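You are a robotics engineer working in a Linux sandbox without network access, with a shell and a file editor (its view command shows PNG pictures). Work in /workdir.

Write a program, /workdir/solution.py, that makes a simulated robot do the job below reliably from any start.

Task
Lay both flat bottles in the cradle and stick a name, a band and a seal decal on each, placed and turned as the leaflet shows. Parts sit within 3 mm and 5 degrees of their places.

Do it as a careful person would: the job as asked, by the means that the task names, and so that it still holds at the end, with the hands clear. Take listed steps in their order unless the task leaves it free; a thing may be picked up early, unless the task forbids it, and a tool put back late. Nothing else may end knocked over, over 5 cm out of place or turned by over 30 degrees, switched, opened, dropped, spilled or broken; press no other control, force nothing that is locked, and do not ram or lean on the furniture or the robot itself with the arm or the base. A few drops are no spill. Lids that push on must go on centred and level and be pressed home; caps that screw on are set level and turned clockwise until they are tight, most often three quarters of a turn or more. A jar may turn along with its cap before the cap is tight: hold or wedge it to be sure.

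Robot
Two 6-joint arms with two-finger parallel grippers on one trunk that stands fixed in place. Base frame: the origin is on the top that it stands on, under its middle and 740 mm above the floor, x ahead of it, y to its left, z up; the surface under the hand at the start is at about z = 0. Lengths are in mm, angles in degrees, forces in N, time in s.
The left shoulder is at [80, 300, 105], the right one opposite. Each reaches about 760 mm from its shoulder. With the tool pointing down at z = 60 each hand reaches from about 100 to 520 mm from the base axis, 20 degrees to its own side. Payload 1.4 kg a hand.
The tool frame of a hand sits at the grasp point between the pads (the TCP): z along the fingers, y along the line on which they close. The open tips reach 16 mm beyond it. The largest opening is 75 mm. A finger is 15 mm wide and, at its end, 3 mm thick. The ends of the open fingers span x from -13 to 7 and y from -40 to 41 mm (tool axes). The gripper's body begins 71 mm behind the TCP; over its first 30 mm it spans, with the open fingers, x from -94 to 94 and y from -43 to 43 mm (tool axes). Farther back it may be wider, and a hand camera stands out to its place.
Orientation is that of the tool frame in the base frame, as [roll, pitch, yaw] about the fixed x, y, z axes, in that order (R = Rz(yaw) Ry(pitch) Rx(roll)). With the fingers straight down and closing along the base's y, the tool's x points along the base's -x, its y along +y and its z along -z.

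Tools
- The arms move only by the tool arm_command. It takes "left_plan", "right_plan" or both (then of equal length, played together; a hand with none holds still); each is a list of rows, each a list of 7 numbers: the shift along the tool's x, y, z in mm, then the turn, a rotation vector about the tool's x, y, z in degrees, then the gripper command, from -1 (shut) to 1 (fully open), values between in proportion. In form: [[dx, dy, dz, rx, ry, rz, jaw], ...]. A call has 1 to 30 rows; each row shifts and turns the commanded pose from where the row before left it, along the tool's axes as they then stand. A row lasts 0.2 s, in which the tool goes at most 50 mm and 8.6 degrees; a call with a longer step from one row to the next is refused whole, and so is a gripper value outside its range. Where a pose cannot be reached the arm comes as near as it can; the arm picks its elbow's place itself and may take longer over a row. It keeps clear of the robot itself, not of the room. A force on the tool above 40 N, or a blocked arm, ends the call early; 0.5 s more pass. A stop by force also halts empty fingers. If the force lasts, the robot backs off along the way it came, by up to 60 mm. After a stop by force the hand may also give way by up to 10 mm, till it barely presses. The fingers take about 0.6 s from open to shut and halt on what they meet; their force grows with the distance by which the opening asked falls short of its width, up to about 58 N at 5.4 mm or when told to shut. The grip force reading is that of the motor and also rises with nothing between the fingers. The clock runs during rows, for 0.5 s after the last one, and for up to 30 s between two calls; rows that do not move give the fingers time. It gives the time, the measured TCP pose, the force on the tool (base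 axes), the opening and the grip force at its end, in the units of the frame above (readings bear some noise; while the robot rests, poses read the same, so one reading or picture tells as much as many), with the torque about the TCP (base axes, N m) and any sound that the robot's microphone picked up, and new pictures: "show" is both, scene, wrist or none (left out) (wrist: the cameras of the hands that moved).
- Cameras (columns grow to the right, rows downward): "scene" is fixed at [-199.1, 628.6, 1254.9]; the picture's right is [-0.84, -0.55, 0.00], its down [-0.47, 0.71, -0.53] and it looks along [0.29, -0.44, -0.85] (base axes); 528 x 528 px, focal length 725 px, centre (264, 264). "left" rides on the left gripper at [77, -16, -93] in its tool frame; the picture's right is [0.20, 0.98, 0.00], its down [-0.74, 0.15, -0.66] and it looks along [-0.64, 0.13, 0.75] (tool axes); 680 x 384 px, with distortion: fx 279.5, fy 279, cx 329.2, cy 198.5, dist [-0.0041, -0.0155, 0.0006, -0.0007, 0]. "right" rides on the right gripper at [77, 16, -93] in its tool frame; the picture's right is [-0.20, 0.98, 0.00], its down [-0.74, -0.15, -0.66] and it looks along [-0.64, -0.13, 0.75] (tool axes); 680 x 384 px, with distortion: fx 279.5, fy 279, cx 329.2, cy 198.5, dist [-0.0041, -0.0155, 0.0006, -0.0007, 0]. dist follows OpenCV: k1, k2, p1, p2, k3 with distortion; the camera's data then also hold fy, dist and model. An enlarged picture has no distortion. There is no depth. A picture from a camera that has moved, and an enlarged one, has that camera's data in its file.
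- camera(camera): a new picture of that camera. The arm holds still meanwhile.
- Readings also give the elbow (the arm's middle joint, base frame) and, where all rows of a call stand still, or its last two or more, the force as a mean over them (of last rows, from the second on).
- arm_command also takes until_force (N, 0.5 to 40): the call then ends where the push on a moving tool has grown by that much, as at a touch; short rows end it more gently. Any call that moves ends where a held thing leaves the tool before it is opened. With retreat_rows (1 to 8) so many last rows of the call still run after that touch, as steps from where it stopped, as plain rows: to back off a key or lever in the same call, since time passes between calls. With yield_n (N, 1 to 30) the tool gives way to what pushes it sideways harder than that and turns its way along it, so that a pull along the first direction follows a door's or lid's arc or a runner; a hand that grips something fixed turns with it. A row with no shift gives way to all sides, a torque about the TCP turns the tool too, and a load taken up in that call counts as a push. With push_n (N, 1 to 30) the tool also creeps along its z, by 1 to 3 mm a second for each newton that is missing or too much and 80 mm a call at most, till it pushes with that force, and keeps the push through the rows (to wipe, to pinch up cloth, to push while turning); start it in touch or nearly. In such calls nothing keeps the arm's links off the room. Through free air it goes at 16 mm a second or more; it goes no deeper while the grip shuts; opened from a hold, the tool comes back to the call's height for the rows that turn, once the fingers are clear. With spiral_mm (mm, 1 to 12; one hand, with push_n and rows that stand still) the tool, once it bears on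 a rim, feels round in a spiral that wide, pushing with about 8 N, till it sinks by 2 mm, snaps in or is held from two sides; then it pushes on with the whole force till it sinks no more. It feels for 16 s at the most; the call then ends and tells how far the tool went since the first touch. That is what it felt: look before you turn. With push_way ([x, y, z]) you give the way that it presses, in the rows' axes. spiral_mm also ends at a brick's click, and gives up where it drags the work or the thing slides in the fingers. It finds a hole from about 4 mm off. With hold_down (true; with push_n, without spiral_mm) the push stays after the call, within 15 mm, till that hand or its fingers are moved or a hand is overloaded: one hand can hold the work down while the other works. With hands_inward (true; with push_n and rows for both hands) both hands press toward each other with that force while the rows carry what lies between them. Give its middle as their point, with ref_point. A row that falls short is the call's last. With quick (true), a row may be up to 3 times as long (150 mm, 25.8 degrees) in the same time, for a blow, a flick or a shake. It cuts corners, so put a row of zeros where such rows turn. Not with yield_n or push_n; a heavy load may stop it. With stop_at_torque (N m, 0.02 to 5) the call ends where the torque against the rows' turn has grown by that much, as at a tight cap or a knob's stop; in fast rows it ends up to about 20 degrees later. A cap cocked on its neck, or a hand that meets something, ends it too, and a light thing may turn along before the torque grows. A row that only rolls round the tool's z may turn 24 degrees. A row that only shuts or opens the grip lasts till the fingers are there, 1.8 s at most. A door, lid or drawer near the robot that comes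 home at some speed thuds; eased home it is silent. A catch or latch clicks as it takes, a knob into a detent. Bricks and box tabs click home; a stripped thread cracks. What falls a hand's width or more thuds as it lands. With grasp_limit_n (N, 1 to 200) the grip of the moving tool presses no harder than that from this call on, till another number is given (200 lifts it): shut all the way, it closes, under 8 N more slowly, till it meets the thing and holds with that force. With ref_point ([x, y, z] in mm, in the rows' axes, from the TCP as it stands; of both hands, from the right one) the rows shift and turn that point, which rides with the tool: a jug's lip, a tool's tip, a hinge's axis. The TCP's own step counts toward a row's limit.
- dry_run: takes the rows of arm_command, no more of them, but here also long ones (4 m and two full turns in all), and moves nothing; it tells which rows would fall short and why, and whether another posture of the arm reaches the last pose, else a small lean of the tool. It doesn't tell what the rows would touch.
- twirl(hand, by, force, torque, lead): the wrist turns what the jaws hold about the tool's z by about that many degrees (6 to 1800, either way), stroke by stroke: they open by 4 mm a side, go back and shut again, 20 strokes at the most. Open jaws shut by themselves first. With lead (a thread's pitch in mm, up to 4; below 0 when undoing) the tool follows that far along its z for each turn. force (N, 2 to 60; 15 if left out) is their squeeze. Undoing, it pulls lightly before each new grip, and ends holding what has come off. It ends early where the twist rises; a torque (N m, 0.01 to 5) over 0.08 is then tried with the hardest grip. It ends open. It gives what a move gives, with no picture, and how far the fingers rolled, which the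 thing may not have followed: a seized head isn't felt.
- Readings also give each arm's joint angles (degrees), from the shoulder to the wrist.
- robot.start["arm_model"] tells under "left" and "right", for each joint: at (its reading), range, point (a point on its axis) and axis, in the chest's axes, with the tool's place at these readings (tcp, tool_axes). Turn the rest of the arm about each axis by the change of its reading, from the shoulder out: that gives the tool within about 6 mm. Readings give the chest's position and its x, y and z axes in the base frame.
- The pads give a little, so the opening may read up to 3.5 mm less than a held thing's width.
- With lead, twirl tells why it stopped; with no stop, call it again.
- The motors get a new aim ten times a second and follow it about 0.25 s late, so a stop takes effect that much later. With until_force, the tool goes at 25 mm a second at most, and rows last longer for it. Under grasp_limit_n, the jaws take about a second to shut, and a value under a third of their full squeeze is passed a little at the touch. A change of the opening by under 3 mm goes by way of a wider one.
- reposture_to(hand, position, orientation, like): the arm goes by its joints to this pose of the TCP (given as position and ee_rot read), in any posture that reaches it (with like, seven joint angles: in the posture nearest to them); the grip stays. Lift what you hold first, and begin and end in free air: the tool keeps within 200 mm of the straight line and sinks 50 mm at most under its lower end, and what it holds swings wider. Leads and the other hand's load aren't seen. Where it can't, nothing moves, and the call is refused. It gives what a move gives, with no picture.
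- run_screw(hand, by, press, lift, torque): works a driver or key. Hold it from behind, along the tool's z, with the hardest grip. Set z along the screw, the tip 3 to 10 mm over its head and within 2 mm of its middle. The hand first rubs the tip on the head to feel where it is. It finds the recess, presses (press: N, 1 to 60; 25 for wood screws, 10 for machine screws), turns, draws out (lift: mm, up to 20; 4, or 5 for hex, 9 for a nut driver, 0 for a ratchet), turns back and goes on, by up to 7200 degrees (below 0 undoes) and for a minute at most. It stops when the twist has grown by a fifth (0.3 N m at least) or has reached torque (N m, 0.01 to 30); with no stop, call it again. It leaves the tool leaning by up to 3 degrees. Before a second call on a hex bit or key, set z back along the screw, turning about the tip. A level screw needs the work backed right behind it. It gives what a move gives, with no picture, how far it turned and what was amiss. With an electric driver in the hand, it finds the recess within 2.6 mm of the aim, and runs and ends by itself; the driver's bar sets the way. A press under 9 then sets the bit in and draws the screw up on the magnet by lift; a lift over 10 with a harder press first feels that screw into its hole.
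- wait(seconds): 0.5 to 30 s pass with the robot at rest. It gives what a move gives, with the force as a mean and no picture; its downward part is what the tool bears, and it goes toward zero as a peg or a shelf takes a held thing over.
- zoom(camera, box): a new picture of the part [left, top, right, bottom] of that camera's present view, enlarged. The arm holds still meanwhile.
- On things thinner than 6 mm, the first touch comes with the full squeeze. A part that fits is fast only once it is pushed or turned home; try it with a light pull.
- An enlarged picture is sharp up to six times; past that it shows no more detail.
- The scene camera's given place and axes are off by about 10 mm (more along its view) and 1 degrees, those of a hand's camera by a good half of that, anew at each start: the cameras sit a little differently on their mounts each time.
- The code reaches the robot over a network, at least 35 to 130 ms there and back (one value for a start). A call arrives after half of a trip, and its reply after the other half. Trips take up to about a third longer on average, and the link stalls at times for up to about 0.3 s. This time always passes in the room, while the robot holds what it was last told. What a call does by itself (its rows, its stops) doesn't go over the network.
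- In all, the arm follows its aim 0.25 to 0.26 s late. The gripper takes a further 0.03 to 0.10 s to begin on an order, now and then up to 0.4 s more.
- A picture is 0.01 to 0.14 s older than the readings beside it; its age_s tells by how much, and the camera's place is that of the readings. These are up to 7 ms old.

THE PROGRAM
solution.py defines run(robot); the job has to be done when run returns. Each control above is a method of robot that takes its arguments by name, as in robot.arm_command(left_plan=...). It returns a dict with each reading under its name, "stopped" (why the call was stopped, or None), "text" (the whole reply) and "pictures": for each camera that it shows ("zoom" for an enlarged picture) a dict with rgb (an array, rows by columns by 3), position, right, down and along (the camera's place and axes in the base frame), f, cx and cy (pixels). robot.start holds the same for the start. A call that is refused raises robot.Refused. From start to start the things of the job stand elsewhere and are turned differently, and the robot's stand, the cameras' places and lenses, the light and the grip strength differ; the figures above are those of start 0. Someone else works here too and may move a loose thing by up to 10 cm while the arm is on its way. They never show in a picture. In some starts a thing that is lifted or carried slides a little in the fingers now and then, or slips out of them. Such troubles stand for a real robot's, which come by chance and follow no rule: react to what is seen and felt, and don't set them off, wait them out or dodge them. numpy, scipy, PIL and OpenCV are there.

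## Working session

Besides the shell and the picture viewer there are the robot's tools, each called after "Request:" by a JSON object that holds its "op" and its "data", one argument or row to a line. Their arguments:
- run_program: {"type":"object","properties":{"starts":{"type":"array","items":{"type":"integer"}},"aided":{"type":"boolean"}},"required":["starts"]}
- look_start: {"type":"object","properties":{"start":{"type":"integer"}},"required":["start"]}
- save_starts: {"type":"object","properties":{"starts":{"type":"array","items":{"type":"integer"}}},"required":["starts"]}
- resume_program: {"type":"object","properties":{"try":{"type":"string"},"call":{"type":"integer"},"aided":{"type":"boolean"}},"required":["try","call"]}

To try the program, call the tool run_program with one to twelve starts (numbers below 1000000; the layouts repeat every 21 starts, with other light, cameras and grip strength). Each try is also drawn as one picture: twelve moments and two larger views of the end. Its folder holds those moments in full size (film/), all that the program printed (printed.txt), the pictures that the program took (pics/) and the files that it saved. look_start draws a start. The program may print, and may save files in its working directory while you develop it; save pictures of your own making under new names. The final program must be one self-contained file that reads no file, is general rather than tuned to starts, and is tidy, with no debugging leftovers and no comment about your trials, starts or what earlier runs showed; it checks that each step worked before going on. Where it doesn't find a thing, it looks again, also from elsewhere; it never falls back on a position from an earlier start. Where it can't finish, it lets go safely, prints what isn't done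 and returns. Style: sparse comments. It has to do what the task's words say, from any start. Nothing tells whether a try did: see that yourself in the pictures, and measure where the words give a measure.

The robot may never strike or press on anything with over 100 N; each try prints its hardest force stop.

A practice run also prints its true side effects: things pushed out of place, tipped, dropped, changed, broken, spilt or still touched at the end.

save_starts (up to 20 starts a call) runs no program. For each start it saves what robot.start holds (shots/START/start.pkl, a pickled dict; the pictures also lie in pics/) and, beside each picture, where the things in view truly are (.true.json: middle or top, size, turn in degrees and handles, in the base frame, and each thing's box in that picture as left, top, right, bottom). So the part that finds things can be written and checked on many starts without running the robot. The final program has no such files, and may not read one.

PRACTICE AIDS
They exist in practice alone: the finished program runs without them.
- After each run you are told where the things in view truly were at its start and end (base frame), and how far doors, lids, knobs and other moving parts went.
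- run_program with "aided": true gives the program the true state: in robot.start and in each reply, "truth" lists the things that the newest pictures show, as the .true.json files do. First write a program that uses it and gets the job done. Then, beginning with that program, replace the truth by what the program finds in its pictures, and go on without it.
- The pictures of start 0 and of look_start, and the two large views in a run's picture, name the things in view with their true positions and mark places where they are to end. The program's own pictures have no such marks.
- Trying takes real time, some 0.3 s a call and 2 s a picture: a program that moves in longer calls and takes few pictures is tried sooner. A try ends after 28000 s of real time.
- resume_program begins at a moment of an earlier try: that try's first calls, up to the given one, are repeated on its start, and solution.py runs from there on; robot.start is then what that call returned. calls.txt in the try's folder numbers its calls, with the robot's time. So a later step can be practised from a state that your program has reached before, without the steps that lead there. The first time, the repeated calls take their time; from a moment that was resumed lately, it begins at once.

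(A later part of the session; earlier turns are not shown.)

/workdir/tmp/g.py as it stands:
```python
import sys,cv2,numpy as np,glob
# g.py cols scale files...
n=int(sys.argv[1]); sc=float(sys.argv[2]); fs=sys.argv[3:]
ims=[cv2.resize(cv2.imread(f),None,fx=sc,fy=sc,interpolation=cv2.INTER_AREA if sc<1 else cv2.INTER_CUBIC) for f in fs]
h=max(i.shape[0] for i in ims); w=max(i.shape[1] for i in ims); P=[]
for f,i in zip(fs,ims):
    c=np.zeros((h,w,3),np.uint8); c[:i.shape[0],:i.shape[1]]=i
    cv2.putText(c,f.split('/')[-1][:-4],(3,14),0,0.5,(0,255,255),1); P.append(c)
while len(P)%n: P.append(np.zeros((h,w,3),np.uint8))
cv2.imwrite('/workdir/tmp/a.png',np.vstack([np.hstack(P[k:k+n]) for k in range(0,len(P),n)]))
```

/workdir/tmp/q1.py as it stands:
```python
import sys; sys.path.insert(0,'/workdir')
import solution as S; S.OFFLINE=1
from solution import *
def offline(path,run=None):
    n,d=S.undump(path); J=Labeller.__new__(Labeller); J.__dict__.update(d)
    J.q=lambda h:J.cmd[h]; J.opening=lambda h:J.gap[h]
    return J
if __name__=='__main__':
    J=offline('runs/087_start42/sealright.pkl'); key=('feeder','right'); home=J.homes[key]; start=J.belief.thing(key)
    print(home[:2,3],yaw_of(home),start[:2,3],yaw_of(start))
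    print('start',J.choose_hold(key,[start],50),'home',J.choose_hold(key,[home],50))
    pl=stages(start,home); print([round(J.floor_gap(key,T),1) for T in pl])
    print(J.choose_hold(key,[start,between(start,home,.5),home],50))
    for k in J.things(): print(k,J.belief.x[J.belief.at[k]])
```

```bash
cd /workdir; cat dev/plan.py; cat dev/devtools.py; cat tmp/common.py
```

```text
# ---------------------------------------------------------------- choosing grips

Pinch = namedtuple("Pinch", "hand flip skew pick lay")
Grasp = namedtuple("Grasp", "hand flip lean along")
PARK = np.array([-50, -15, 85, 70, 90, 0.0])
HOVER, DEPTH, BITE, ABOVE = 42.0, 7.0, 13.5, 1.2
FINGER_EDGES = np.array([(x, y, z) for z in range(16, -36, -6) for y in (0, 2 + (16 - z) * 0.17)
                         for x in (6, -7 - (16 - z) * 0.6 - max(-6 - z, 0) * 0.3)])


def patch(T, a, b, z=30.0):
    return apply(T, [(i * a, j * b, z) for i in np.linspace(-1, 1, 5) for j in np.linspace(-1, 1, 5)])


def parked_balls(hand):
    return arm_balls(hand, PARK, hand_balls(hand, 75))


def finger_points(gap):
    return np.concatenate([(FINGER_EDGES + (0, gap / 2, 0)) * (1, s, 1) for s in (1, -1)])


def pinch_pose(frame, pinch, pitch, x, z, gap):
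    """Tool pose with the lower finger's tip at (x, z) of a frame whose x runs along the decal, away from the hand."""
    R = rot("y", pitch) @ np.array([[0, 0, 1], [1, 0, 0], [0, 1, 0]]) @ rot("y", pinch.skew) @ rot("z", 180 * pinch.flip)
    return frame @ pose(R, (x, 0, z) + rot("y", pitch)[:, 2] * gap / 2 - R @ TIP)


def fold_frame(T, kind):
    """From a decal's middle to the line along which its pinched flap folds up."""
    return T @ pose(None, (DECALS[kind].flap - DECALS[kind].length / 2, 0, 0))


def ray(pitch):
    return np.array([-math.cos(math.radians(pitch)), math.sin(math.radians(pitch))])


def pinch_depth(kind, pitch, skew):
    """Opening for the scoop, and how far the flap's end reaches past the middle of the fingertips."""
    flap, (back, up), corner = DECALS[kind].flap, ray(pitch), 6 * abs(math.sin(math.radians(skew)))
    depth = min(DEPTH, flap - 3.5 - corner, (-2 * flap * math.sin(math.radians(pitch - 10)) * back - 2) / up - corner)
    return ((depth + corner) * up + 2) / -back, depth


def scoop_path(kind, pitch, skew):
    """Openings, and places of the lower fingertip from behind the flap's end until the flap is ready to be pinched.

    The jaws shut in bites, each from the last place, since one long stroke would shove the decal along. They meet
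    a little above the fold, so that they lift it instead of driving it into the liner."""
    flap, (least, depth) = DECALS[kind].flap, pinch_depth(kind, pitch, skew)
    bites, cos = math.ceil(least / BITE), -ray(pitch)[0]
    gaps = np.linspace(min(bites * BITE, least + 3.5 / cos), 0, bites + 1)
    raised = max(pitch - math.degrees(math.asin(min((gaps[-2] / 2 - ABOVE) / flap, 1))), 8)
    way = [flap * ray(raised * t) - depth * ray(pitch) for t in np.linspace(0, 1, 4)]
    way[0] -= (2.5, 0.6 * (gaps[0] - least) * cos)
    return gaps, [way[0] - (4, 0), *way]


def fold_path(kind, pitch, stand, drag=6.0):
    """Places of the fingertips from where the held decal lies flat up to where only its far end touches.

    From the third on, the decal is too steep for its glue to take, and its far end lies up to `drag` farther on."""
    third, way = DECALS[kind].flap, [stand * ray(pitch)]
    for far, share in zip((0, *np.linspace(18, pitch, 4)), (0, 0, 0.25, 0.6, 1)):
        way.append((2 * third + share * drag, 0) + third * (ray(far) + ray((pitch + 2 * far) / 3)) + way[0])
    return way


def dab_pose(place, R, spot, z=0.0):
    """The shut fingertips' lowest part stands over a spot of a decal."""
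    tips = np.r_[FINGER[:4], FINGER[:4] * (1, -1, 1)] @ R.T
    lowest = tips[tips[:, 2] < tips[:, 2].min() + 1].mean(0)
    return pose(R, apply(place, (*spot, z)) - lowest)


def standoff(T):
    return shifted(T @ pose(None, (0, 0, -40)), z=12)


def skim_height(pitch, skew):
    """Height of the lower fingertip's inner edge as the finger just clears a surface."""
    back, up = ray(pitch)
    return 0.3 - 2 * back + 6 * abs(math.sin(math.radians(skew))) * up


class Planner(Eyes):
    """Knows the room and chooses how to hold things."""

    def boxes(self, without=None):
        thing, here, out = self.belief.thing, np.eye(4), []
        out.append(box(here, (480, -700, 0), (700, 700, 72)))
        if self.leaflet is None:
            out.append(box(pose(rot("y", 27), (345, 0, 0)), (0, -420, -20), (100, 420, 300)))
        else:
            out.append(box(self.leaflet @ pose(rot("y", 27)), (0, -214, -20), (100, 214, 300)))
        if any(key not in self.belief.known and key != without for key in THINGS):
            out.append(box(here, (60, -600, 0), (480, 600, 78)))
        for key in self.things():
            if key == CRADLE:
                out.append(box(thing(key), (-96, -112, 0), (92, 112, BED_Z)))
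                out.append(box(thing(key), (138, -60, 0), (162, 60, 56)))
                out += [box(thing(key), (x0, -112, 0), (x1, 112, 44)) for x0, x1 in ((-93, -62), (30, 80))]
            elif key == without:
                continue
            elif key[0] == "feeder":
                out.append(box(thing(key), (FEEDER_EDGE, -66, 0), (41, 66, LINER_Z)))
                out += [box(self.on_feeder(decal), (-DECALS[decal[0]].length / 2, -11, -1), (0, 11, 0.5))
                        for decal, (side, _) in self.slots.items() if side == key[1] and decal != without]
            else:
                out.append(box(thing(key), (-87, -29, 0), (87, 29, BOTTLE_TOP)))
        return out

    def space(self, h, gap=None, without=None, other=None):
        tool = hand_balls(h, self.gap[h] if gap is None else gap)
        if h in self.holding:
            tool, without = np.r_[self.holding[h][1], tool], self.holding[h][0]
        other = self.body(OTHER[h]) + (0, 0, 0, 15) if other is None else other
        B = self.belief
        return Space(h, self.boxes(without), other, tool, B.base(h, B.x), B.bias(self.stance(h), B.x))

    def on_feeder(self, decal):
        side, T = self.slots[decal]
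        return self.belief.thing(("feeder", side)) @ T

    def on_bottle(self, decal):
        d = DECALS[decal[0]]
        return self.belief.thing(("bottle", decal[1])) @ flat_pose(d.along, 0, d.turn, BOTTLE_TOP + 0.15)

    def strain(self, h, steps, without=None, other=None):
        """How awkward the worst of some (pose, gap) is for the arm: 0 if easy, None if out of the question."""
        other, worst, spaces = parked_balls(OTHER[h]) if other is None else other, 0.0, {}
        qs = [self.belief.joints(h, T) for T, _ in steps]
        if min(map(joint_room, qs)) < 1.8:
            return None
        for q, (T, gap) in zip(qs, steps):
            if gap not in spaces:
                spaces[gap] = self.space(h, gap, without, other)
            room, robot = spaces[gap].room_gaps(q)[:-N_TIP].min(), spaces[gap].robot_gaps(q).min()
            fingers = spaces[gap].distance(apply(T, finger_points(gap))).min()
            if room < 6 or robot < 5 or fingers < 0.4:
                return None
            cramped = max(28 - robot, 0) + 10 * max(11 - robot, 0)
            worst = max(worst, max(20 - room, 0) + cramped + 2 * max(8 - joint_room(q), 0))
        return worst

    def best_pitch(self, decal, pinch, place, picking, limit=np.inf):
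        """The least awkward pitch at which to take a decal from a place or to lay it there, and its cost."""
        kind, best = decal[0], (limit, None)
        for pitch in sorted(range(30, DECALS[kind].steepest + 1 if picking else 91, 5), key=lambda p: abs(p - 48)):
            price, (gap, depth) = 0.02 * (pitch - 48) ** 2, pinch_depth(kind, pitch, pinch.skew)
            flap = DECALS[kind].flap
            stand = flap - pinch_depth(kind, 50, pinch.skew)[1]
            flat = stand * ray(pitch)
            if picking:
                way = scoop_path(kind, pitch, pinch.skew)[1]
                tips = [(tip, gap) for tip in (way[0] + 22 * ray(pitch), way[0], way[1], way[-1])]
                tips += [(flat, 0), (flat + (0, DECALS[kind].length * 0.8), 0)]
                price += 4 * max(6 - depth - 3 * abs(math.sin(math.radians(pinch.skew))), 0) ** 2
                price += 15 * (pitch == DECALS[kind].steepest)
            else:
                skim = (-flap - 4, skim_height(pitch, pinch.skew))
                tips = [(flat, 0), (fold_path(kind, pitch, stand)[-1] + (0, 20), 0), (skim, 12)]
            if price < best[0] and (depth > 1 or not picking):
                steps = [(pinch_pose(fold_frame(place, kind), pinch, pitch, *tip, gap), gap) for tip, gap in tips]
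                strain = self.strain(pinch.hand, steps, decal)
                if strain is not None and price + strain < best[0]:
                    best = price + strain, pitch
        return best

    def supposing(self, key, T, question, *arguments):
        """The answer to a question if a thing stood at T."""
        i = self.belief.at[key]
        kept, self.belief.x[i] = self.belief.x[i], (*T[:2, 3], yaw_of(T))
        answer = question(*arguments)
        self.belief.x[i] = kept
        return answer

    def ways_to_lay(self, decal):
        """Pinches that would do at the bottle with the decal's feeder out of the way, and the least they cost."""
        options, feeder = [], ("feeder", self.slots[decal][0])
        for h, flip, skew in itertools.product(SIDE, (0, 1), range(-45, 46, 15)):
            pinch, extra = Pinch(h, flip, skew, 0, 0), 0.35 * abs(skew) + 3 * (h != decal[1])
            cost, pitch = self.supposing(feeder, flat_pose(-999, 0, 0), self.best_pitch, decal, pinch,
                                         self.on_bottle(decal), False)
            if pitch is not None:
                options.append((cost + extra, extra, pinch))
        return sorted(options)

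    def choose_pinch(self, decal, lays, limit=np.inf):
        best = (limit, None)
        for least, extra, pinch in lays:
            cost, pick = self.best_pitch(decal, pinch, self.on_feeder(decal), True, best[0] - least)
            if pick is not None:
                more, lay = self.best_pitch(decal, pinch, self.on_bottle(decal), False, best[0] - cost - extra)
                if lay is not None:
                    best = cost + more + extra, pinch._replace(pick=pick, lay=lay)
        return best

    def grasp_pose(self, bottle, grasp):
        R = rot("y", 180 + grasp.lean) @ rot("z", 180 * grasp.flip)
        return bottle @ pose(R, (grasp.along, 0, 22.5))

    def grasp_strain(self, key, bottle, grasp):
        T = self.grasp_pose(bottle, grasp)
        return self.strain(grasp.hand, [(T, 75), (shifted(T, z=HOVER), 75)], key)

    def choose_grasp(self, key, goal, failed):
        options = []
        for h, flip, lean, along in itertools.product(SIDE, (0, 1), range(-36, 37, 9), (-10, -30, 8, -45, 16)):
            grasp = Grasp(h, flip, lean, along)
            cost = 0.25 * abs(lean) + 0.5 * abs(along + 10) + 4 * flip + 3 * (h != key[1])
            cost += sum(max(0, 12 - abs(g.lean - lean) / 3 - abs(g.along - along) / 3) for g in failed if g[:2] == grasp[:2])
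            for place in (self.belief.thing(key), goal):
                strain = self.grasp_strain(key, place, grasp)
                if strain is None:
                    break
                cost += strain
            else:
                options.append((cost, grasp))
        if not options:
            raise Trouble("no grasp fits")
        note("grasp", min(options))
        return min(options)[1]

    def viewpoint(self, h, points, dist, steep=50, away=(), busy=()):
        """Joints from which the hand's camera has the points in sight, if possible not from the places `away`.

        The other arm is parked or else `busy`, filling these sets of balls in turn; the picture is due at the first."""
        mount, lens, middle, options = self.belief.mount(h), self.lens[h], points.mean(0), []
        mask, now, rng = finger_mask(lens, mount, self.gap[h], 4), self.q(h), self.rng
        for _ in range(6000 if busy else 3000):
            tilt, far = rng.uniform(0, steep), rng.uniform(0.85, 1.5 if busy else 1.3)
            D = rot("z", rng.uniform(0, 360)) @ rot("y", 180 - tilt)
            R = D @ rot("z", rng.uniform(0, 360)) @ rot("x", rng.uniform(-25, 8)) @ rot("y", rng.uniform(-22, 22))
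            C = pose(R, middle - D[:, 2] * far * dist)
            q = inverse(h, C @ inv(mount))
            if joint_room(q) > 4:
                uv = lens.pixel(apply(inv(C), points))
                seen = lens.inside(uv, 12) & (sample(mask, uv) < 0.5)
                if busy:
                    seen &= ~behind_balls(points - C[:3, 3], busy[0] - (*C[:3, 3], 0))
                crowd = sum(max(0.0, 1 - np.linalg.norm(C[:3, 3] - p) / (0.6 * dist)) for p in away)
                effort = 0.7 * tilt + 0.1 * np.abs(q - now).max() + 40 * abs(far - 1) + 80 * crowd
                options.append(((400 if busy else 150) * (1 - seen.mean()) + effort, C))
        space = self.space(h, other=np.concatenate(busy) + (0, 0, 0, 22) if busy else parked_balls(OTHER[h]))
        for cost, C in sorted(options, key=lambda o: o[0]):
            q = self.belief.joints(h, C @ inv(mount))
            if joint_room(q) > 3 and space.clearance(q) > 24:
                return cost, h, q
        return np.inf, h, None

    def lookout(self, decal, h, poses, away):
        """Joints from which the free hand sees the bottle and the decal's far part while hand h lays it."""
        d, tool = DECALS[decal[0]], hand_balls(h, 6)
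        busy = [arm_balls(h, self.belief.joints(h, T), tool) for T in poses]
        part = patch(self.on_bottle(decal) @ pose(None, (d.flap / 2 + 4, 0, 0)), d.flap - 4, 11, 0)
        return self.viewpoint(OTHER[h], np.r_[part, part, self.extent(("bottle", decal[1]))], 200, 55, away, busy)

    def extent(self, key):
        size = {"cradle": (85, 100, BED_Z), "feeder": (55, 66, LINER_Z), "bottle": (92, 34, BOTTLE_TOP)}[key[0]]
        return patch(self.belief.thing(key), *size)


_log = []
_ctr = [None]


def note(*a):
    if __name__ == "builtins" or globals().get("OFFLINE"):
        return print(*a)
    with open("log.txt", "a") as f:
        print(_ctr[0].n if _ctr[0] else "", *a, file=f)
    if str(a[0]).startswith("TROUBLE"):
        print(_ctr[0].n if _ctr[0] else "", *a)


def overlay(E, v, reach=3):
    B = E.belief
    im = v.rgb[..., ::-1].copy()
    for s, p, n, uv in B.contours(v, [s for k in E.things(v.stance.hand) for s in E.solids(k)], B.x):
        off, st = find_edges(colour_map(v, s.colour), uv, n, reach, s.least)
        for u, o, t in zip(uv, off, st):
            cv2.circle(im, tuple((u * 16).round().astype(int)), 14, (0, 255, 0) if t > 0 and abs(o) < 1.1 else (0, 255, 255) if t > 0 else (255, 0, 255), -1, cv2.LINE_AA, 4)
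    return im


def keep(name, rgb):
    import os
    os.makedirs("ov", exist_ok=True)
    cv2.imwrite("ov/%03d%s.jpg" % (_ctr[0].n if _ctr[0] else 0, name), np.clip(rgb, 0, 255).astype(np.uint8)[..., ::-1] if rgb.ndim == 3 else np.clip(rgb, 0, 255).astype(np.uint8))


def _update(self, view, keys=None, _f=Eyes.update):
    out = _f(self, view, keys)
    if _ctr[0]:
        keep("", overlay(self, view)[..., ::-1])
    return out


Eyes.update = _update


def dump(name, obj):
    import pickle

    class P(pickle.Pickler):
        def persistent_id(self, o):
            return o.__name__ if isinstance(o, type) and o in (Belief, View, Stance, globals().get("Pinch"), globals().get("Grasp"), globals().get("Print"), globals().get("Hold"), globals().get("Push")) else None
    with open(name + ".pkl", "wb") as f:
        P(f).dump(obj)


def undump(path):
    import pickle

    class U(pickle.Unpickler):
        def persistent_load(self, n):
            return globals()[n]
    return U(open(path, "rb")).load()


class Counter:
    def __init__(self, robot, n=0):
        self._r, self.n, self.truth = robot, n, {}
        _ctr[0] = self

    def __getattr__(self, k):
        a = getattr(self._r, k)
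        if k in ("start", "Refused"):
            return a

        def f(**kw):
            self.n += 1
            with open("args.txt", "a") as out:
                print(repr((self.n, k, kw)), file=out)
            r = a(**kw)
            self.truth = r.get("truth") or self.truth
            return r
        return f


def checkpoint(job, name):
    job.reply = job.robot.wait(seconds=0.5)
    d = {k: v for k, v in job.__dict__.items() if k not in ("robot", "reply")}
    dump(name, (job.robot.n, d))
    note("CHECKPOINT", name, job.robot.n, "t", job.reply["t"])


def snapshot(job, name, *extra):
    if NOSNAP:
        return
    d = {k: v for k, v in job.__dict__.items() if k not in ("robot", "reply")}
    dump("%s_%d" % (name, job.robot.n), (job.robot.n, dict(d, extra=extra)))


def restore(cls, robot, path):
    n, d = undump(path)
    job = cls.__new__(cls)
    job.__dict__.update(d)
    job.robot, job.reply = Counter(robot, n), robot.start
    return job


def truth(job, word):
    return [(t["name"][:10], t["centre"], t["yaw"], t["tilt"]) for t in job.robot.truth if word in t["name"] and "carton" not in t["name"]]


def relative(job, decal):
    """True offset of a decal from its place on the bottle, in the decal's axes."""
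    T = job.robot.truth
    b = [t for t in T if "bottle" in t["name"]]
    d = [t for t in T if decal[0] in t["name"] and "carton" not in t["name"]]
    if not b or not d:
        return None
    P = job.on_bottle(decal)[:2, 3]
    b, d = (min(l, key=lambda t: np.linalg.norm(t["centre"][:2] - P)) for l in (b, d))
    D = inv(flat_pose(*b["centre"][:2], b["yaw"] + 90) @ flat_pose(DECALS[decal[0]].along, 0, DECALS[decal[0]].turn)) @ flat_pose(*d["centre"][:2], d["yaw"] + 90 * (decal[0] == "name"))
    return (D[:2, 3].round(1).tolist(), round(yaw_of(D)), d["centre"][2], d["tilt"]) if np.linalg.norm(D[:2, 3]) < 40 else None


np.set_printoptions(precision=2, suppress=True, linewidth=170)
NOSNAP=[]
class Dev(Labeller):
    def spy(self,tag,decal,h):
        v=self.shoot(h,apply(self.tool(h),[TIP+(i,j,k) for i in (-30,30) for j in (-25,25) for k in (-15,30)]))
        t=[x for x in truth(self,decal[0])]; p=self.tool(h)[:3,3]; t=min(t,key=lambda x:np.linalg.norm(np.array(x[1])-p)) if t else None
        keep('spy_'+tag,v.rgb); note('spy',tag,t and (np.array(t[1]).astype(int).tolist(),t[2],t[3]),'gap',self.opening(h),'tip',apply(self.tool(h),TIP).round(1),'F',self.reply[h+'_ft_force'])
def resume(robot,path):
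    J=restore(Dev,robot,path)
    for h in SIDE:
        if h not in J.holding: J.cmd[h]=J.q(h); J.resync(h)
    return J
def release(J,decal,P,press,gap=6):
    h,kind=P.hand,decal[0]; F=fold_frame(J.on_bottle(decal),kind)
    if press: J.bear(h,press); J.spy('pressed',decal,h)
    J.grip(h,gap); J.spy('open',decal,h); del J.holding[h]
    T=J.tool(h); z=apply(inv(F)@T,TIP)[2]
    T=shifted(T,*(F[:3,:3]@(-DECALS[kind].flap-4,0,max(0,6-z))))
    J.glide(h,[T],2); J.spy('off',decal,h)
    J.glide(h,[shifted(T,z=25)],5); J.update(J.shoot(h)); J.spy('end',decal,h); J.measure(h,decal,J.on_bottle(decal))
def attach(robot,path):
    J=restore(Dev,robot,path)
    for h in SIDE: J.cmd[h]=J.q(h); J.gap[h]=J.opening(h) if J.opening(h)>1 else 0
    J.adrift=set(); return J
def tr(J,decal,h):
    r=J.robot.zoom(camera=h,box=[250,150,420,246]); t=truth(J,decal[0]); p=J.tool(h)[:3,3]
    t=min(t,key=lambda x:np.linalg.norm(np.array(x[1])-p)) if t else None
    return t and (np.array(t[1]).astype(int).tolist(),t[2],t[3])
def creep(J,decal,h,d,n,tag=''):
    F=fold_frame(J.on_bottle(decal),decal[0])
    for k in range(n):
        T=shifted(forward(h,J.cmd[h]),*(F[:3,:3]@np.array(d,float))); q=inverse(h,T); J.send(h,[(q+J.cmd[h])/2,q,q,q])
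        lag=F[:3,:3].T@tip_error(forward(h,J.q(h)),forward(h,J.cmd[h]))[:3]
        note('creep',tag,'tip',apply(inv(F)@J.tool(h),TIP).round(1),'lag',lag.round(1),(J.cmd[h]-J.q(h)).round(1),'F',(F[:3,:3].T@J.reply[h+'_ft_force']).round(1),tr(J,decal,h))

def side_view(J,h,point,dirs,dist=120,margin=20):
    eye=OTHER[h]; mount=J.belief.mount(eye); rng=np.random.default_rng(2); opts=[]
    space=J.space(eye,other=J.body(h)+(0,0,0,22)); mask=finger_mask(J.lens[eye],mount,J.gap[eye],4)
    for _ in range(9000):
        d0=np.array(dirs[rng.integers(len(dirs))],float); d0/=np.linalg.norm(d0)
        d=d0+rng.normal(0,0.25,3); d/=np.linalg.norm(d); far=rng.uniform(0.9,1.8)
        x=np.cross(-d,(0,0,1)); x/=np.linalg.norm(x); D=np.c_[x,np.cross(-d,x),-d]
        R=D@rot('z',rng.uniform(0,360))@rot('x',rng.uniform(-28,10))@rot('y',rng.uniform(-35,35))
        C=pose(R,point+d*far*dist); q=inverse(eye,C@inv(mount))
        if joint_room(q)>4:
            uv=J.lens[eye].pixel(apply(inv(C),point+np.array([(i,j,k) for i in (-20,20) for j in (-10,10) for k in (0,20)])))
            if (J.lens[eye].inside(uv,10)&(sample(mask,uv)<0.5)).all(): opts.append((math.degrees(math.acos(d@d0))+20*far,C))
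    for c,C in sorted(opts,key=lambda o:o[0]):
        q=J.belief.joints(eye,C@inv(mount))
        if joint_room(q)>3 and space.clearance(q)>margin:
            note('side view',c,C[:3,3]-point); J.travel(eye,q,False); J.update(J.shoot(eye)); return
    note('no side view')
def side(J,tag,decal,h,a=34):
    v=J.shoot(OTHER[h],patch(J.on_bottle(decal)@pose(None,(-6,0,0)),a,12,6)); keep('side_'+tag,v.rgb)
    t=truth(J,decal[0]); p=J.tool(h)[:3,3]; t=min(t,key=lambda x:np.linalg.norm(np.array(x[1])-p)) if t else None
    F=fold_frame(J.on_bottle(decal),decal[0]); f=J.prints[decal].find(v,inv(J.belief.camera(v))@J.on_bottle(decal),held=True,reach=12)
    note('side',tag,t and (np.array(t[1]).astype(int).tolist(),t[2],t[3]),'gap',J.opening(h),'tip',apply(inv(F)@J.tool(h),TIP).round(1),'seen',round(f[0],2),f[1],round(f[2],1))
def step(J,decal,h,d,n,tag='',pic=True):
    F=fold_frame(J.on_bottle(decal),decal[0])
    for k in range(n):
        T=shifted(forward(h,J.cmd[h]),*(F[:3,:3]@np.array(d,float))); q=inverse(h,T); J.send(h,[(q+J.cmd[h])/2,q,q,q])
        if pic: side(J,'%s%d'%(tag,k),decal,h); note('      F',(F[:3,:3].T@J.reply[h+'_ft_force']).round(1))
def variant():
    n=int(open('/workdir/tmp/variant').read()); open('/workdir/tmp/variant','w').write(str(n+1)); note('VARIANT',n); return n
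```

```bash
cd /workdir; cat runs/115_start17/log.txt | cut -c1-230 | head -120; ls runs/115_start17/ov | head -50
```

```text
14 fingers left 47 53 [-4.32  2.56 11.06 -0.07 -0.34 -0.47]
14   detect ('cradle',) [156. -66.   0.] 0.0 151 238 0.47 [164.5  -62.6   -0.92]
14   detect ('feeder', 'right') [ 282. -228.  -15.] 0.0 55 56 0.96 [ 278.29 -226.89  -16.88]
14   detect ('bottle', 'left') [168.18   6.02  -1.19] 26.0 0 55 0.08 [168.18   6.02  -1.19]
14   detect ('bottle', 'right') [ 165.36 -129.95   -1.19] 26.0 0 13 0.25 [ 165.36 -129.95   -1.19]
14   fit {('cradle',): [87, 118, 0.71], ('feeder', 'right'): [118, 130, 0.77]} 1.8
14   detect ('feeder', 'left') [309. 183.   5.] 0.0 194 213 0.83 [308.43 182.05   4.76]
14   detect ('bottle', 'left') [249. 345.  20.] 0.0 111 118 0.86 [247.86 345.43  17.44]
14   detect ('bottle', 'left') [ 224.57  336.11 -160.  ] 0.0 91 119 0.51 [ 222.77  337.49 -162.57]
14   detect ('bottle', 'left') [173.03   7.78   0.68] 26.0 0 1 0 [173.03   7.78   0.68]
14   detect ('bottle', 'right') [ 174.64 -128.22    0.67] 26.0 0 21 0.15 [ 174.64 -128.22    0.67]
14   fit {('feeder', 'left'): [16, 16, 1.0], ('bottle', 'left'): [22, 27, 0.8]} 0.2
14   detect ('bottle', 'right') [ 173.22 -128.23    0.37] 26.0 0 1 0 [ 173.22 -128.23    0.37]
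14   fit {('bottle', 'left'): [41, 44, 0.81]} 0.7
14   detect ('bottle', 'right') [ 171.01 -127.94    0.14] 26.0 0 1 0 [ 171.01 -127.94    0.14]
23 fingers right 48 53 [-1.38 -7.59  8.66  0.32 -0.03  0.36]
23   fit {('cradle',): [178, 226, 0.75], ('feeder', 'left'): [72, 82, 0.83], ('feeder', 'right'): [34, 34, 1.0]} 4.9
23   detect ('bottle', 'right') [ 168.54 -127.14   -0.08] 26.0 0 24 0.12 [ 168.54 -127.14   -0.08]
23   fit {('cradle',): [171, 215, 0.79], ('feeder', 'right'): [131, 138, 0.89]} 9.4
23   detect ('bottle', 'right') [ 166.07 -124.96   -0.36] 26.0 0 131 0.03 [ 166.07 -124.96   -0.36]
23   fit {('cradle',): [81, 116, 0.66], ('feeder', 'right'): [164, 213, 0.75]} 16.6
23   detect ('bottle', 'right') [ 231. -423.  -30.] 0.0 59 61 0.88 [ 229.74 -422.72  -29.7 ]
23   detect ('bottle', 'right') [ 208.48 -410.    150.  ] 0.0 51 61 0.61 [ 206.52 -409.56  150.18]
23   detect ('bottle', 'right') [ 166.14 -125.07   -0.25] 26.0 0 16 0.16 [ 166.14 -125.07   -0.25]
23   fit {('cradle',): [4, 17, 0.35], ('bottle', 'right'): [36, 105, 0.09]} 1.0
23   fit {('cradle',): [5, 16, 0.42]} 0.1
23 leaflet 0.88 (np.float64(429.0), np.float64(39.0), -3)
25   fit {('cradle',): [242, 310, 0.71], ('feeder', 'left'): [35, 35, 1.0], ('feeder', 'right'): [68, 76, 0.74]} 17.7
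27   fit {('cradle',): [266, 408, 0.55], ('feeder', 'left'): [33, 40, 0.59], ('feeder', 'right'): [31, 44, 0.61], ('bottle', 'left'): [55, 58, 0.87]} 7.4
30   fit {('cradle',): [317, 408, 0.59], ('feeder', 'right'): [64, 83, 0.69], ('bottle', 'right'): [79, 82, 0.9]} 4.2
32   fit {('cradle',): [227, 290, 0.62], ('feeder', 'right'): [82, 91, 0.82], ('bottle', 'right'): [16, 16, 1.0]} 0.6
32 fingers right 51 53 [-1.67 -7.51  8.69  0.4   0.1   0.55]
32   fit {('cradle',): [1, 19, 0.18], ('bottle', 'right'): [73, 108, 0.65]} 7.6
32   fit {('bottle', 'right'): [73, 108, 0.65]} 7.5
32   fit {('cradle',): [86, 115, 0.65], ('feeder', 'right'): [189, 214, 0.83], ('bottle', 'right'): [46, 62, 0.2]} 11.7
32   fit {('cradle',): [86, 115, 0.65], ('feeder', 'right'): [188, 214, 0.82]} 11.4
32   fit {('cradle',): [171, 215, 0.78], ('feeder', 'right'): [123, 137, 0.88], ('bottle', 'right'): [9, 14, 0.62]} 13.3
32   fit {('cradle',): [175, 225, 0.75], ('feeder', 'left'): [62, 81, 0.76], ('feeder', 'right'): [34, 34, 1.0]} 7.7
32   fit {('cradle',): [246, 313, 0.73], ('feeder', 'left'): [35, 35, 1.0], ('feeder', 'right'): [73, 80, 0.79]} 5.9
32   fit {('cradle',): [256, 409, 0.49], ('feeder', 'left'): [33, 40, 0.59], ('feeder', 'right'): [35, 46, 0.68], ('bottle', 'left'): [56, 58, 0.91]} 7.6
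32 fingers left 50 53 [-2.98  3.29 10.44  0.19 -0.93 -0.98]
32   fit {('bottle', 'left'): [33, 36, 0.8]} 0.0
32   fit {('feeder', 'left'): [13, 13, 1.0], ('bottle', 'left'): [23, 28, 0.8]} 0.2
32   fit {('cradle',): [87, 118, 0.71], ('feeder', 'left'): [195, 214, 0.83], ('feeder', 'right'): [118, 130, 0.77], ('bottle', 'left'): [112, 118, 0.86], ('bottle', 'right'): [19, 34, 0.26]} 1.7
32   fit {('cradle',): [142, 193, 0.54], ('feeder', 'left'): [104, 136, 0.63], ('feeder', 'right'): [61, 61, 1.0], ('bottle', 'left'): [28, 28, 1.0], ('bottle', 'right'): [17, 27, 0.3]} 1.1
32   fit {('cradle',): [318, 410, 0.6], ('feeder', 'right'): [63, 83, 0.69], ('bottle', 'right'): [50, 81, 0.14]} 0.8
32   fit {('cradle',): [316, 409, 0.6], ('feeder', 'right'): [63, 82, 0.71]} 0.7
32   fit {('cradle',): [229, 291, 0.63], ('feeder', 'right'): [81, 91, 0.82], ('bottle', 'right'): [9, 15, 0.47]} 0.5
34   fit {('cradle',): [76, 82, 0.86], ('feeder', 'left'): [185, 213, 0.77], ('bottle', 'left'): [48, 52, 0.77]} 3.4
35   fit {('feeder', 'left'): [371, 425, 0.8]} 4.5
35 print ('name', 'left') 11.8
35 print ('band', 'left') 0.0
35 print ('seal', 'left') 21.6
37   fit {('cradle',): [23, 23, 1.0], ('feeder', 'left'): [172, 202, 0.77], ('bottle', 'left'): [23, 23, 1.0]} 1.0
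38   fit {('feeder', 'left'): [289, 387, 0.52]} 1.6
38 print ('name', 'left') 0.0
38 print ('band', 'left') 0.0
38 print ('seal', 'left') 22.8
40   fit {('cradle',): [56, 80, 0.68], ('feeder', 'left'): [189, 230, 0.8], ('bottle', 'left'): [5, 22, 0.23]} 3.6
40   fit {('cradle',): [56, 80, 0.68], ('feeder', 'left'): [190, 230, 0.81]} 3.6
41   fit {('feeder', 'left'): [424, 462, 0.83]} 5.1
41 print ('name', 'left') 13.2
41 print ('band', 'left') 9.2
41 print ('seal', 'left') 24.2
44   fit {('cradle',): [102, 146, 0.27], ('feeder', 'right'): [225, 263, 0.82], ('bottle', 'right'): [34, 52, 0.18]} 7.6
44   fit {('cradle',): [102, 145, 0.3], ('feeder', 'right'): [225, 263, 0.82]} 7.5
45   fit {('feeder', 'right'): [368, 424, 0.81]} 2.0
45 print ('name', 'right') 15.3
45 print ('band', 'right') 9.8
45 print ('seal', 'right') 0.0
47   fit {('cradle',): [184, 309, 0.13], ('feeder', 'right'): [96, 203, 0.06]} 7.8
47   fit {('cradle',): [184, 306, 0.14]} 4.7
47   detect ('feeder', 'right') [ 279. -222.  -15.] 0.0 178 200 0.79 [ 280.75 -222.53  -15.93]
49   fit {('cradle',): [46, 253, 0.12], ('feeder', 'right'): [92, 229, 0.06], ('bottle', 'right'): [62, 83, 0.71]} 8.3
49   fit {('cradle',): [36, 254, 0.15], ('bottle', 'right'): [60, 83, 0.68]} 4.8
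49   fit {('bottle', 'right'): [58, 83, 0.65]} 1.3
49   detect ('feeder', 'right') [ 288. -225.  -15.] 0.0 158 210 0.57 [ 287.76 -224.23  -16.61]
51   fit {('cradle',): [33, 177, 0.16], ('feeder', 'right'): [4, 235, 0.02], ('bottle', 'right'): [2, 35, 0.14]} 2.2
51   fit {('cradle',): [45, 176, 0.25], ('bottle', 'right'): [2, 35, 0.14]} 3.2
51   fit {('cradle',): [41, 176, 0.24]} 3.4
51   detect ('feeder', 'right') [ 279. -231.  -15.] 0.0 84 240 0.29 [ 282.13 -229.21  -14.63]
53   fit {('cradle',): [39, 264, 0.04], ('bottle', 'right'): [41, 59, 0.21]} 2.1
53   fit {('bottle', 'right'): [41, 59, 0.21]} 0.8
53   detect ('feeder', 'right') [ 285. -222.  -15.] 0.0 154 162 0.9 [ 282.88 -223.31  -17.17]
014.jpg
023.jpg
025.jpg
027.jpg
030.jpg
032.jpg
034.jpg
035.jpg
035print.jpg
037.jpg
038.jpg
038print.jpg
040.jpg
041.jpg
041print.jpg
044.jpg
045.jpg
045print.jpg
047.jpg
049.jpg
051.jpg
053.jpg
```

```bash
cd /workdir; cat runs/115_start17/printed.txt | cut -c1-300 | head -30; ls runs/115_start17; python tmp/g.py 2 1 runs/115_start17/ov/044.jpg runs/115_start17/ov/047.jpg runs/115_start17/ov/049.jpg runs/115_start17/ov/051.jpg; sed -n 40,54p runs/115_start17/calls.txt | cut -c1-250
```

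```text
EXC Trouble("the right feeder can't be made out") [('run', 2543), ('run0', 2524), ('learn', 1977), ('locate', 1519)]
args.txt
calls.txt
film
film.png
log.txt
ov
pics
printed.txt
solution.py
40 78.5 s camera
41 78.9 s zoom
42 82.6 s arm_command
43 85.6 s arm_command
44 85.7 s camera
45 86.1 s zoom
46 88.6 s arm_command
47 88.7 s camera
48 92.1 s arm_command
49 92.2 s camera
50 96.8 s arm_command
51 96.8 s camera
52 100.6 s arm_command
53 100.7 s camera
```

View /workdir/tmp/a.png

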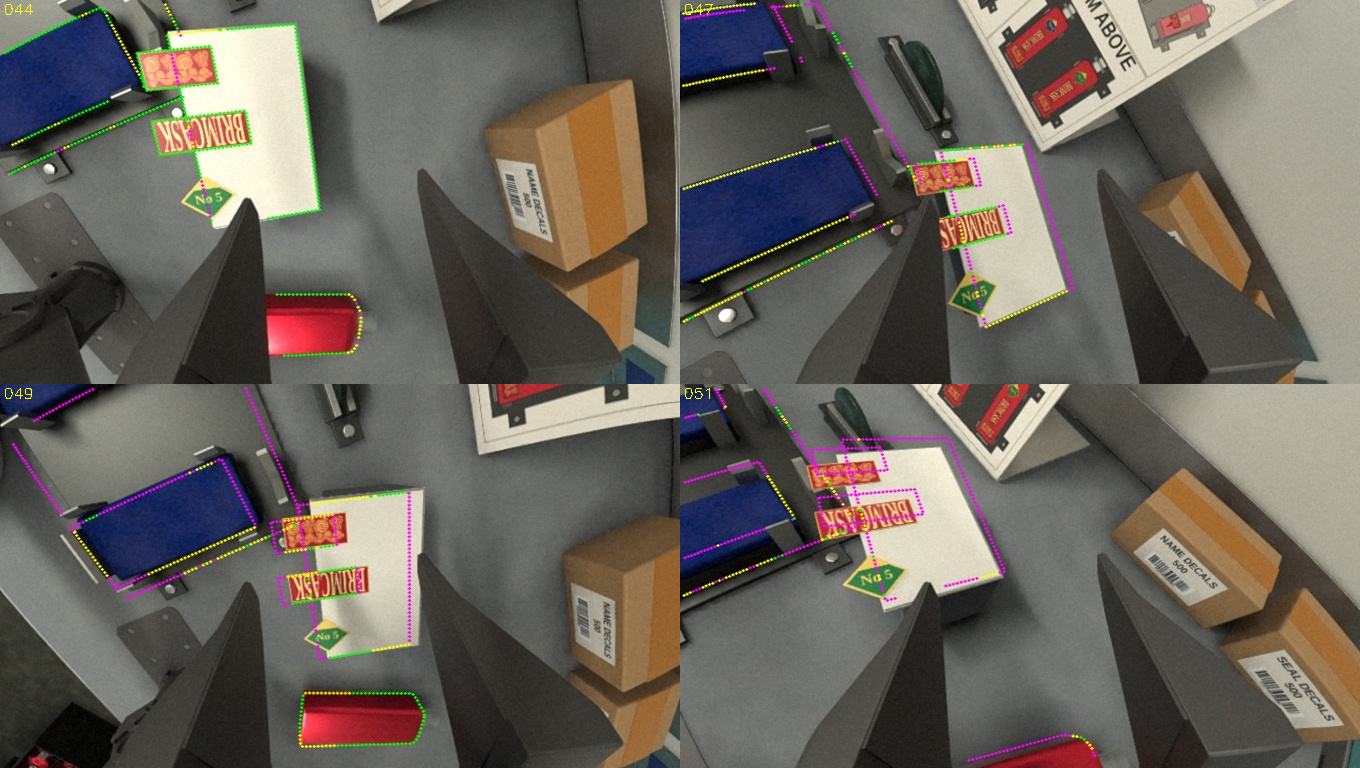

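```bash
cd /workdir; ls runs/115_start17/pics | head -60 | tr '\n' ' '; cat runs/115_start17/pics/047*json | head -c 900; echo; ls runs/115_start17/pics/*true* 2>/dev/null | head -3; cat q1.py; sed -n 42,53p runs/115_start17/args.txt | cut -c1-600; ls *.py | tr '\n' ' '
```

```text
000_left.json 000_left.png 000_right.json 000_right.png 000_scene.json 000_scene.png 010_left.json 010_left.png 012_left.json 012_left.png 015_left.json 015_left.png 017_left.json 017_left.png 021_right.json 021_right.png 024_right.json 024_right.png 026_right.json 026_right.png 029_right.json 029_right.png 031_right.json 031_right.png 034_right.json 034_right.png 038_left.json 038_left.png 040_left.json 040_left.png 043_left.json 043_left.png 044_zoom.json 044_zoom.png 046_left.json 046_left.png 047_zoom.json 047_zoom.png 050_left.json 050_left.png 051_zoom.json 051_zoom.png 055_right.json 055_right.png 056_zoom.json 056_zoom.png 058_right.json 058_right.png 061_right.json 061_right.png 063_right.json 063_right.png 066_right.json 066_right.png {"position": [210.0, 113.1, 273.9], "right": [-0.8823, -0.0869, -0.4625], "down": [-0.2332, 0.9344, 0.2693], "along": [0.4088, 0.3454, -0.8447], "f": 536.2, "cx": 226.1, "cy": 220.3, "age_s": 0.041}
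(42, 'arm_command', {'left_plan': [[-13.4, -4.1, -10.5, -1.54, -5.54, 5.76, 1.0], [-15.2, -2.8, -11.6, -1.8, -5.7, 5.43, 1.0], [-16.9, -1.2, -12.6, -2.07, -5.85, 5.09, 1.0], [-18.3, 0.6, -13.4, -2.39, -5.92, 4.74, 1.0], [-19.6, 2.7, -14.2, -2.74, -5.96, 4.39, 1.0], [-20.5, 4.9, -14.9, -3.1, -5.95, 4.03, 1.0], [-21.3, 7.3, -15.4, -3.47, -5.88, 3.67, 1.0], [-21.6, 9.7, -15.9, -3.85, -5.76, 3.32, 1.0], [-21.8, 12.3, -16.2, -4.23, -5.58, 2.97, 1.0], [-21.5, 14.8, -16.6, -4.6, -5.37, 2.64, 1.0], [-21.1, 17.3, -16.7, -4.96, -5.1, 2.31, 1.0], [-20.3, 19.8, -16.9, -5.29, -4.78, 1.99, 1.0], [0.0, -0.0,
(43, 'arm_command', {'right_plan': [[14.6, 27.2, 8.9, -4.0, 3.43, 5.26, 1.0], [17.5, 24.2, 9.0, -3.37, 3.99, 5.29, 1.0], [20.1, 21.0, 9.1, -2.65, 4.46, 5.34, 1.0], [22.0, 17.4, 9.3, -1.88, 4.79, 5.4, 1.0], [23.3, 13.4, 9.6, -1.05, 5.0, 5.47, 1.0], [23.8, 9.5, 10.0, -0.21, 5.06, 5.54, 1.0], [23.7, 5.5, 10.4, 0.63, 5.0, 5.64, 1.0], [23.0, 1.6, 10.9, 1.44, 4.79, 5.75, 1.0], [21.4, -2.1, 11.5, 2.21, 4.46, 5.87, 1.0], [19.4, -5.4, 12.1, 2.89, 4.0, 5.99, 1.0], [16.7, -8.2, 12.7, 3.5, 3.43, 6.14, 1.0], [0.0, 0.0, 0.0, 0.0, 0.0, 0.0, 1.0]]})
(44, 'camera', {'camera': 'right'})
(45, 'zoom', {'camera': 'right', 'box': [0, 15, 391, 236]})
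(46, 'arm_command', {'right_plan': [[7.7, -12.4, -0.7, -4.54, 4.29, 0.46, 1.0], [6.7, -12.7, 0.2, -4.4, 4.26, 0.09, 1.0], [5.6, -13.2, 1.1, -4.24, 4.24, -0.26, 1.0], [4.2, -13.6, 1.9, -4.04, 4.21, -0.63, 1.0], [2.6, -14.0, 2.3, -3.81, 4.17, -0.96, 1.0], [0.8, -14.5, 2.7, -3.53, 4.15, -1.29, 1.0], [0.0, 0.0, 0.0, 0.0, 0.0, -0.0, 1.0]]})
(47, 'camera', {'camera': 'right'})
(48, 'arm_command', {'right_plan': [[4.4, 4.3, 4.0, 5.98, -4.39, 2.7, 1.0], [4.1, 3.7, 3.8, 5.54, -5.04, 1.87, 1.0], [4.1, 3.6, 3.5, 4.92, -5.64, 1.07, 1.0], [4.3, 3.7, 3.3, 4.13, -6.16, 0.3, 1.0], [5.0, 4.1, 2.7, 3.18, -6.56, -0.41, 1.0], [6.1, 4.6, 1.9, 2.11, -6.85, -1.05, 1.0], [-0.0, 0.0, -0.0, -0.0, -0.0, -0.0, 1.0]]})
(49, 'camera', {'camera': 'right'})
(50, 'arm_command', {'right_plan': [[-10.5, 0.9, 6.2, 2.62, 3.25, -0.04, 1.0], [-10.4, 1.4, 3.5, 1.75, 3.94, 0.1, 1.0], [-10.1, 1.8, 0.8, 0.75, 4.49, 0.19, 1.0], [-9.7, 2.2, -1.9, -0.34, 4.85, 0.2, 1.0], [-9.4, 2.6, -4.2, -1.48, 5.03, 0.15, 1.0], [-8.9, 3.0, -6.6, -2.65, 5.0, 0.03, 1.0], [-8.3, 3.6, -8.5, -3.79, 4.79, -0.13, 1.0], [-7.9, 4.3, -10.4, -4.89, 4.4, -0.36, 1.0], [-7.3, 4.9, -11.9, -5.89, 3.83, -0.62, 1.0], [-7.0, 5.9, -13.1, -6.81, 3.13, -0.94, 1.0], [-6.8, 6.8, -14.1, -7.58, 2.29, -1.29, 1.0], [-0.0, 0.1, -0.0, 0.0, 0.0, -0.0, 1.0]]})
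(51, 'camera', {'camera': 'right'})
(52, 'arm_command', {'right_plan': [[12.6, 0.8, 8.5, 6.45, -3.08, 0.26, 1.0], [14.5, 0.9, 6.8, 5.3, -3.79, 0.02, 1.0], [16.2, 0.6, 4.4, 4.05, -4.29, -0.18, 1.0], [17.7, -0.2, 1.4, 2.7, -4.54, -0.29, 1.0], [18.7, -1.2, -2.0, 1.32, -4.53, -0.33, 1.0], [18.9, -2.6, -5.8, -0.02, -4.25, -0.26, 1.0], [18.4, -3.8, -10.1, -1.29, -3.73, -0.11, 1.0], [0.0, 0.0, 0.0, 0.0, 0.0, 0.0, 1.0]]})
(53, 'camera', {'camera': 'right'})
solution.py cat: q1.py: No such file or directory
```

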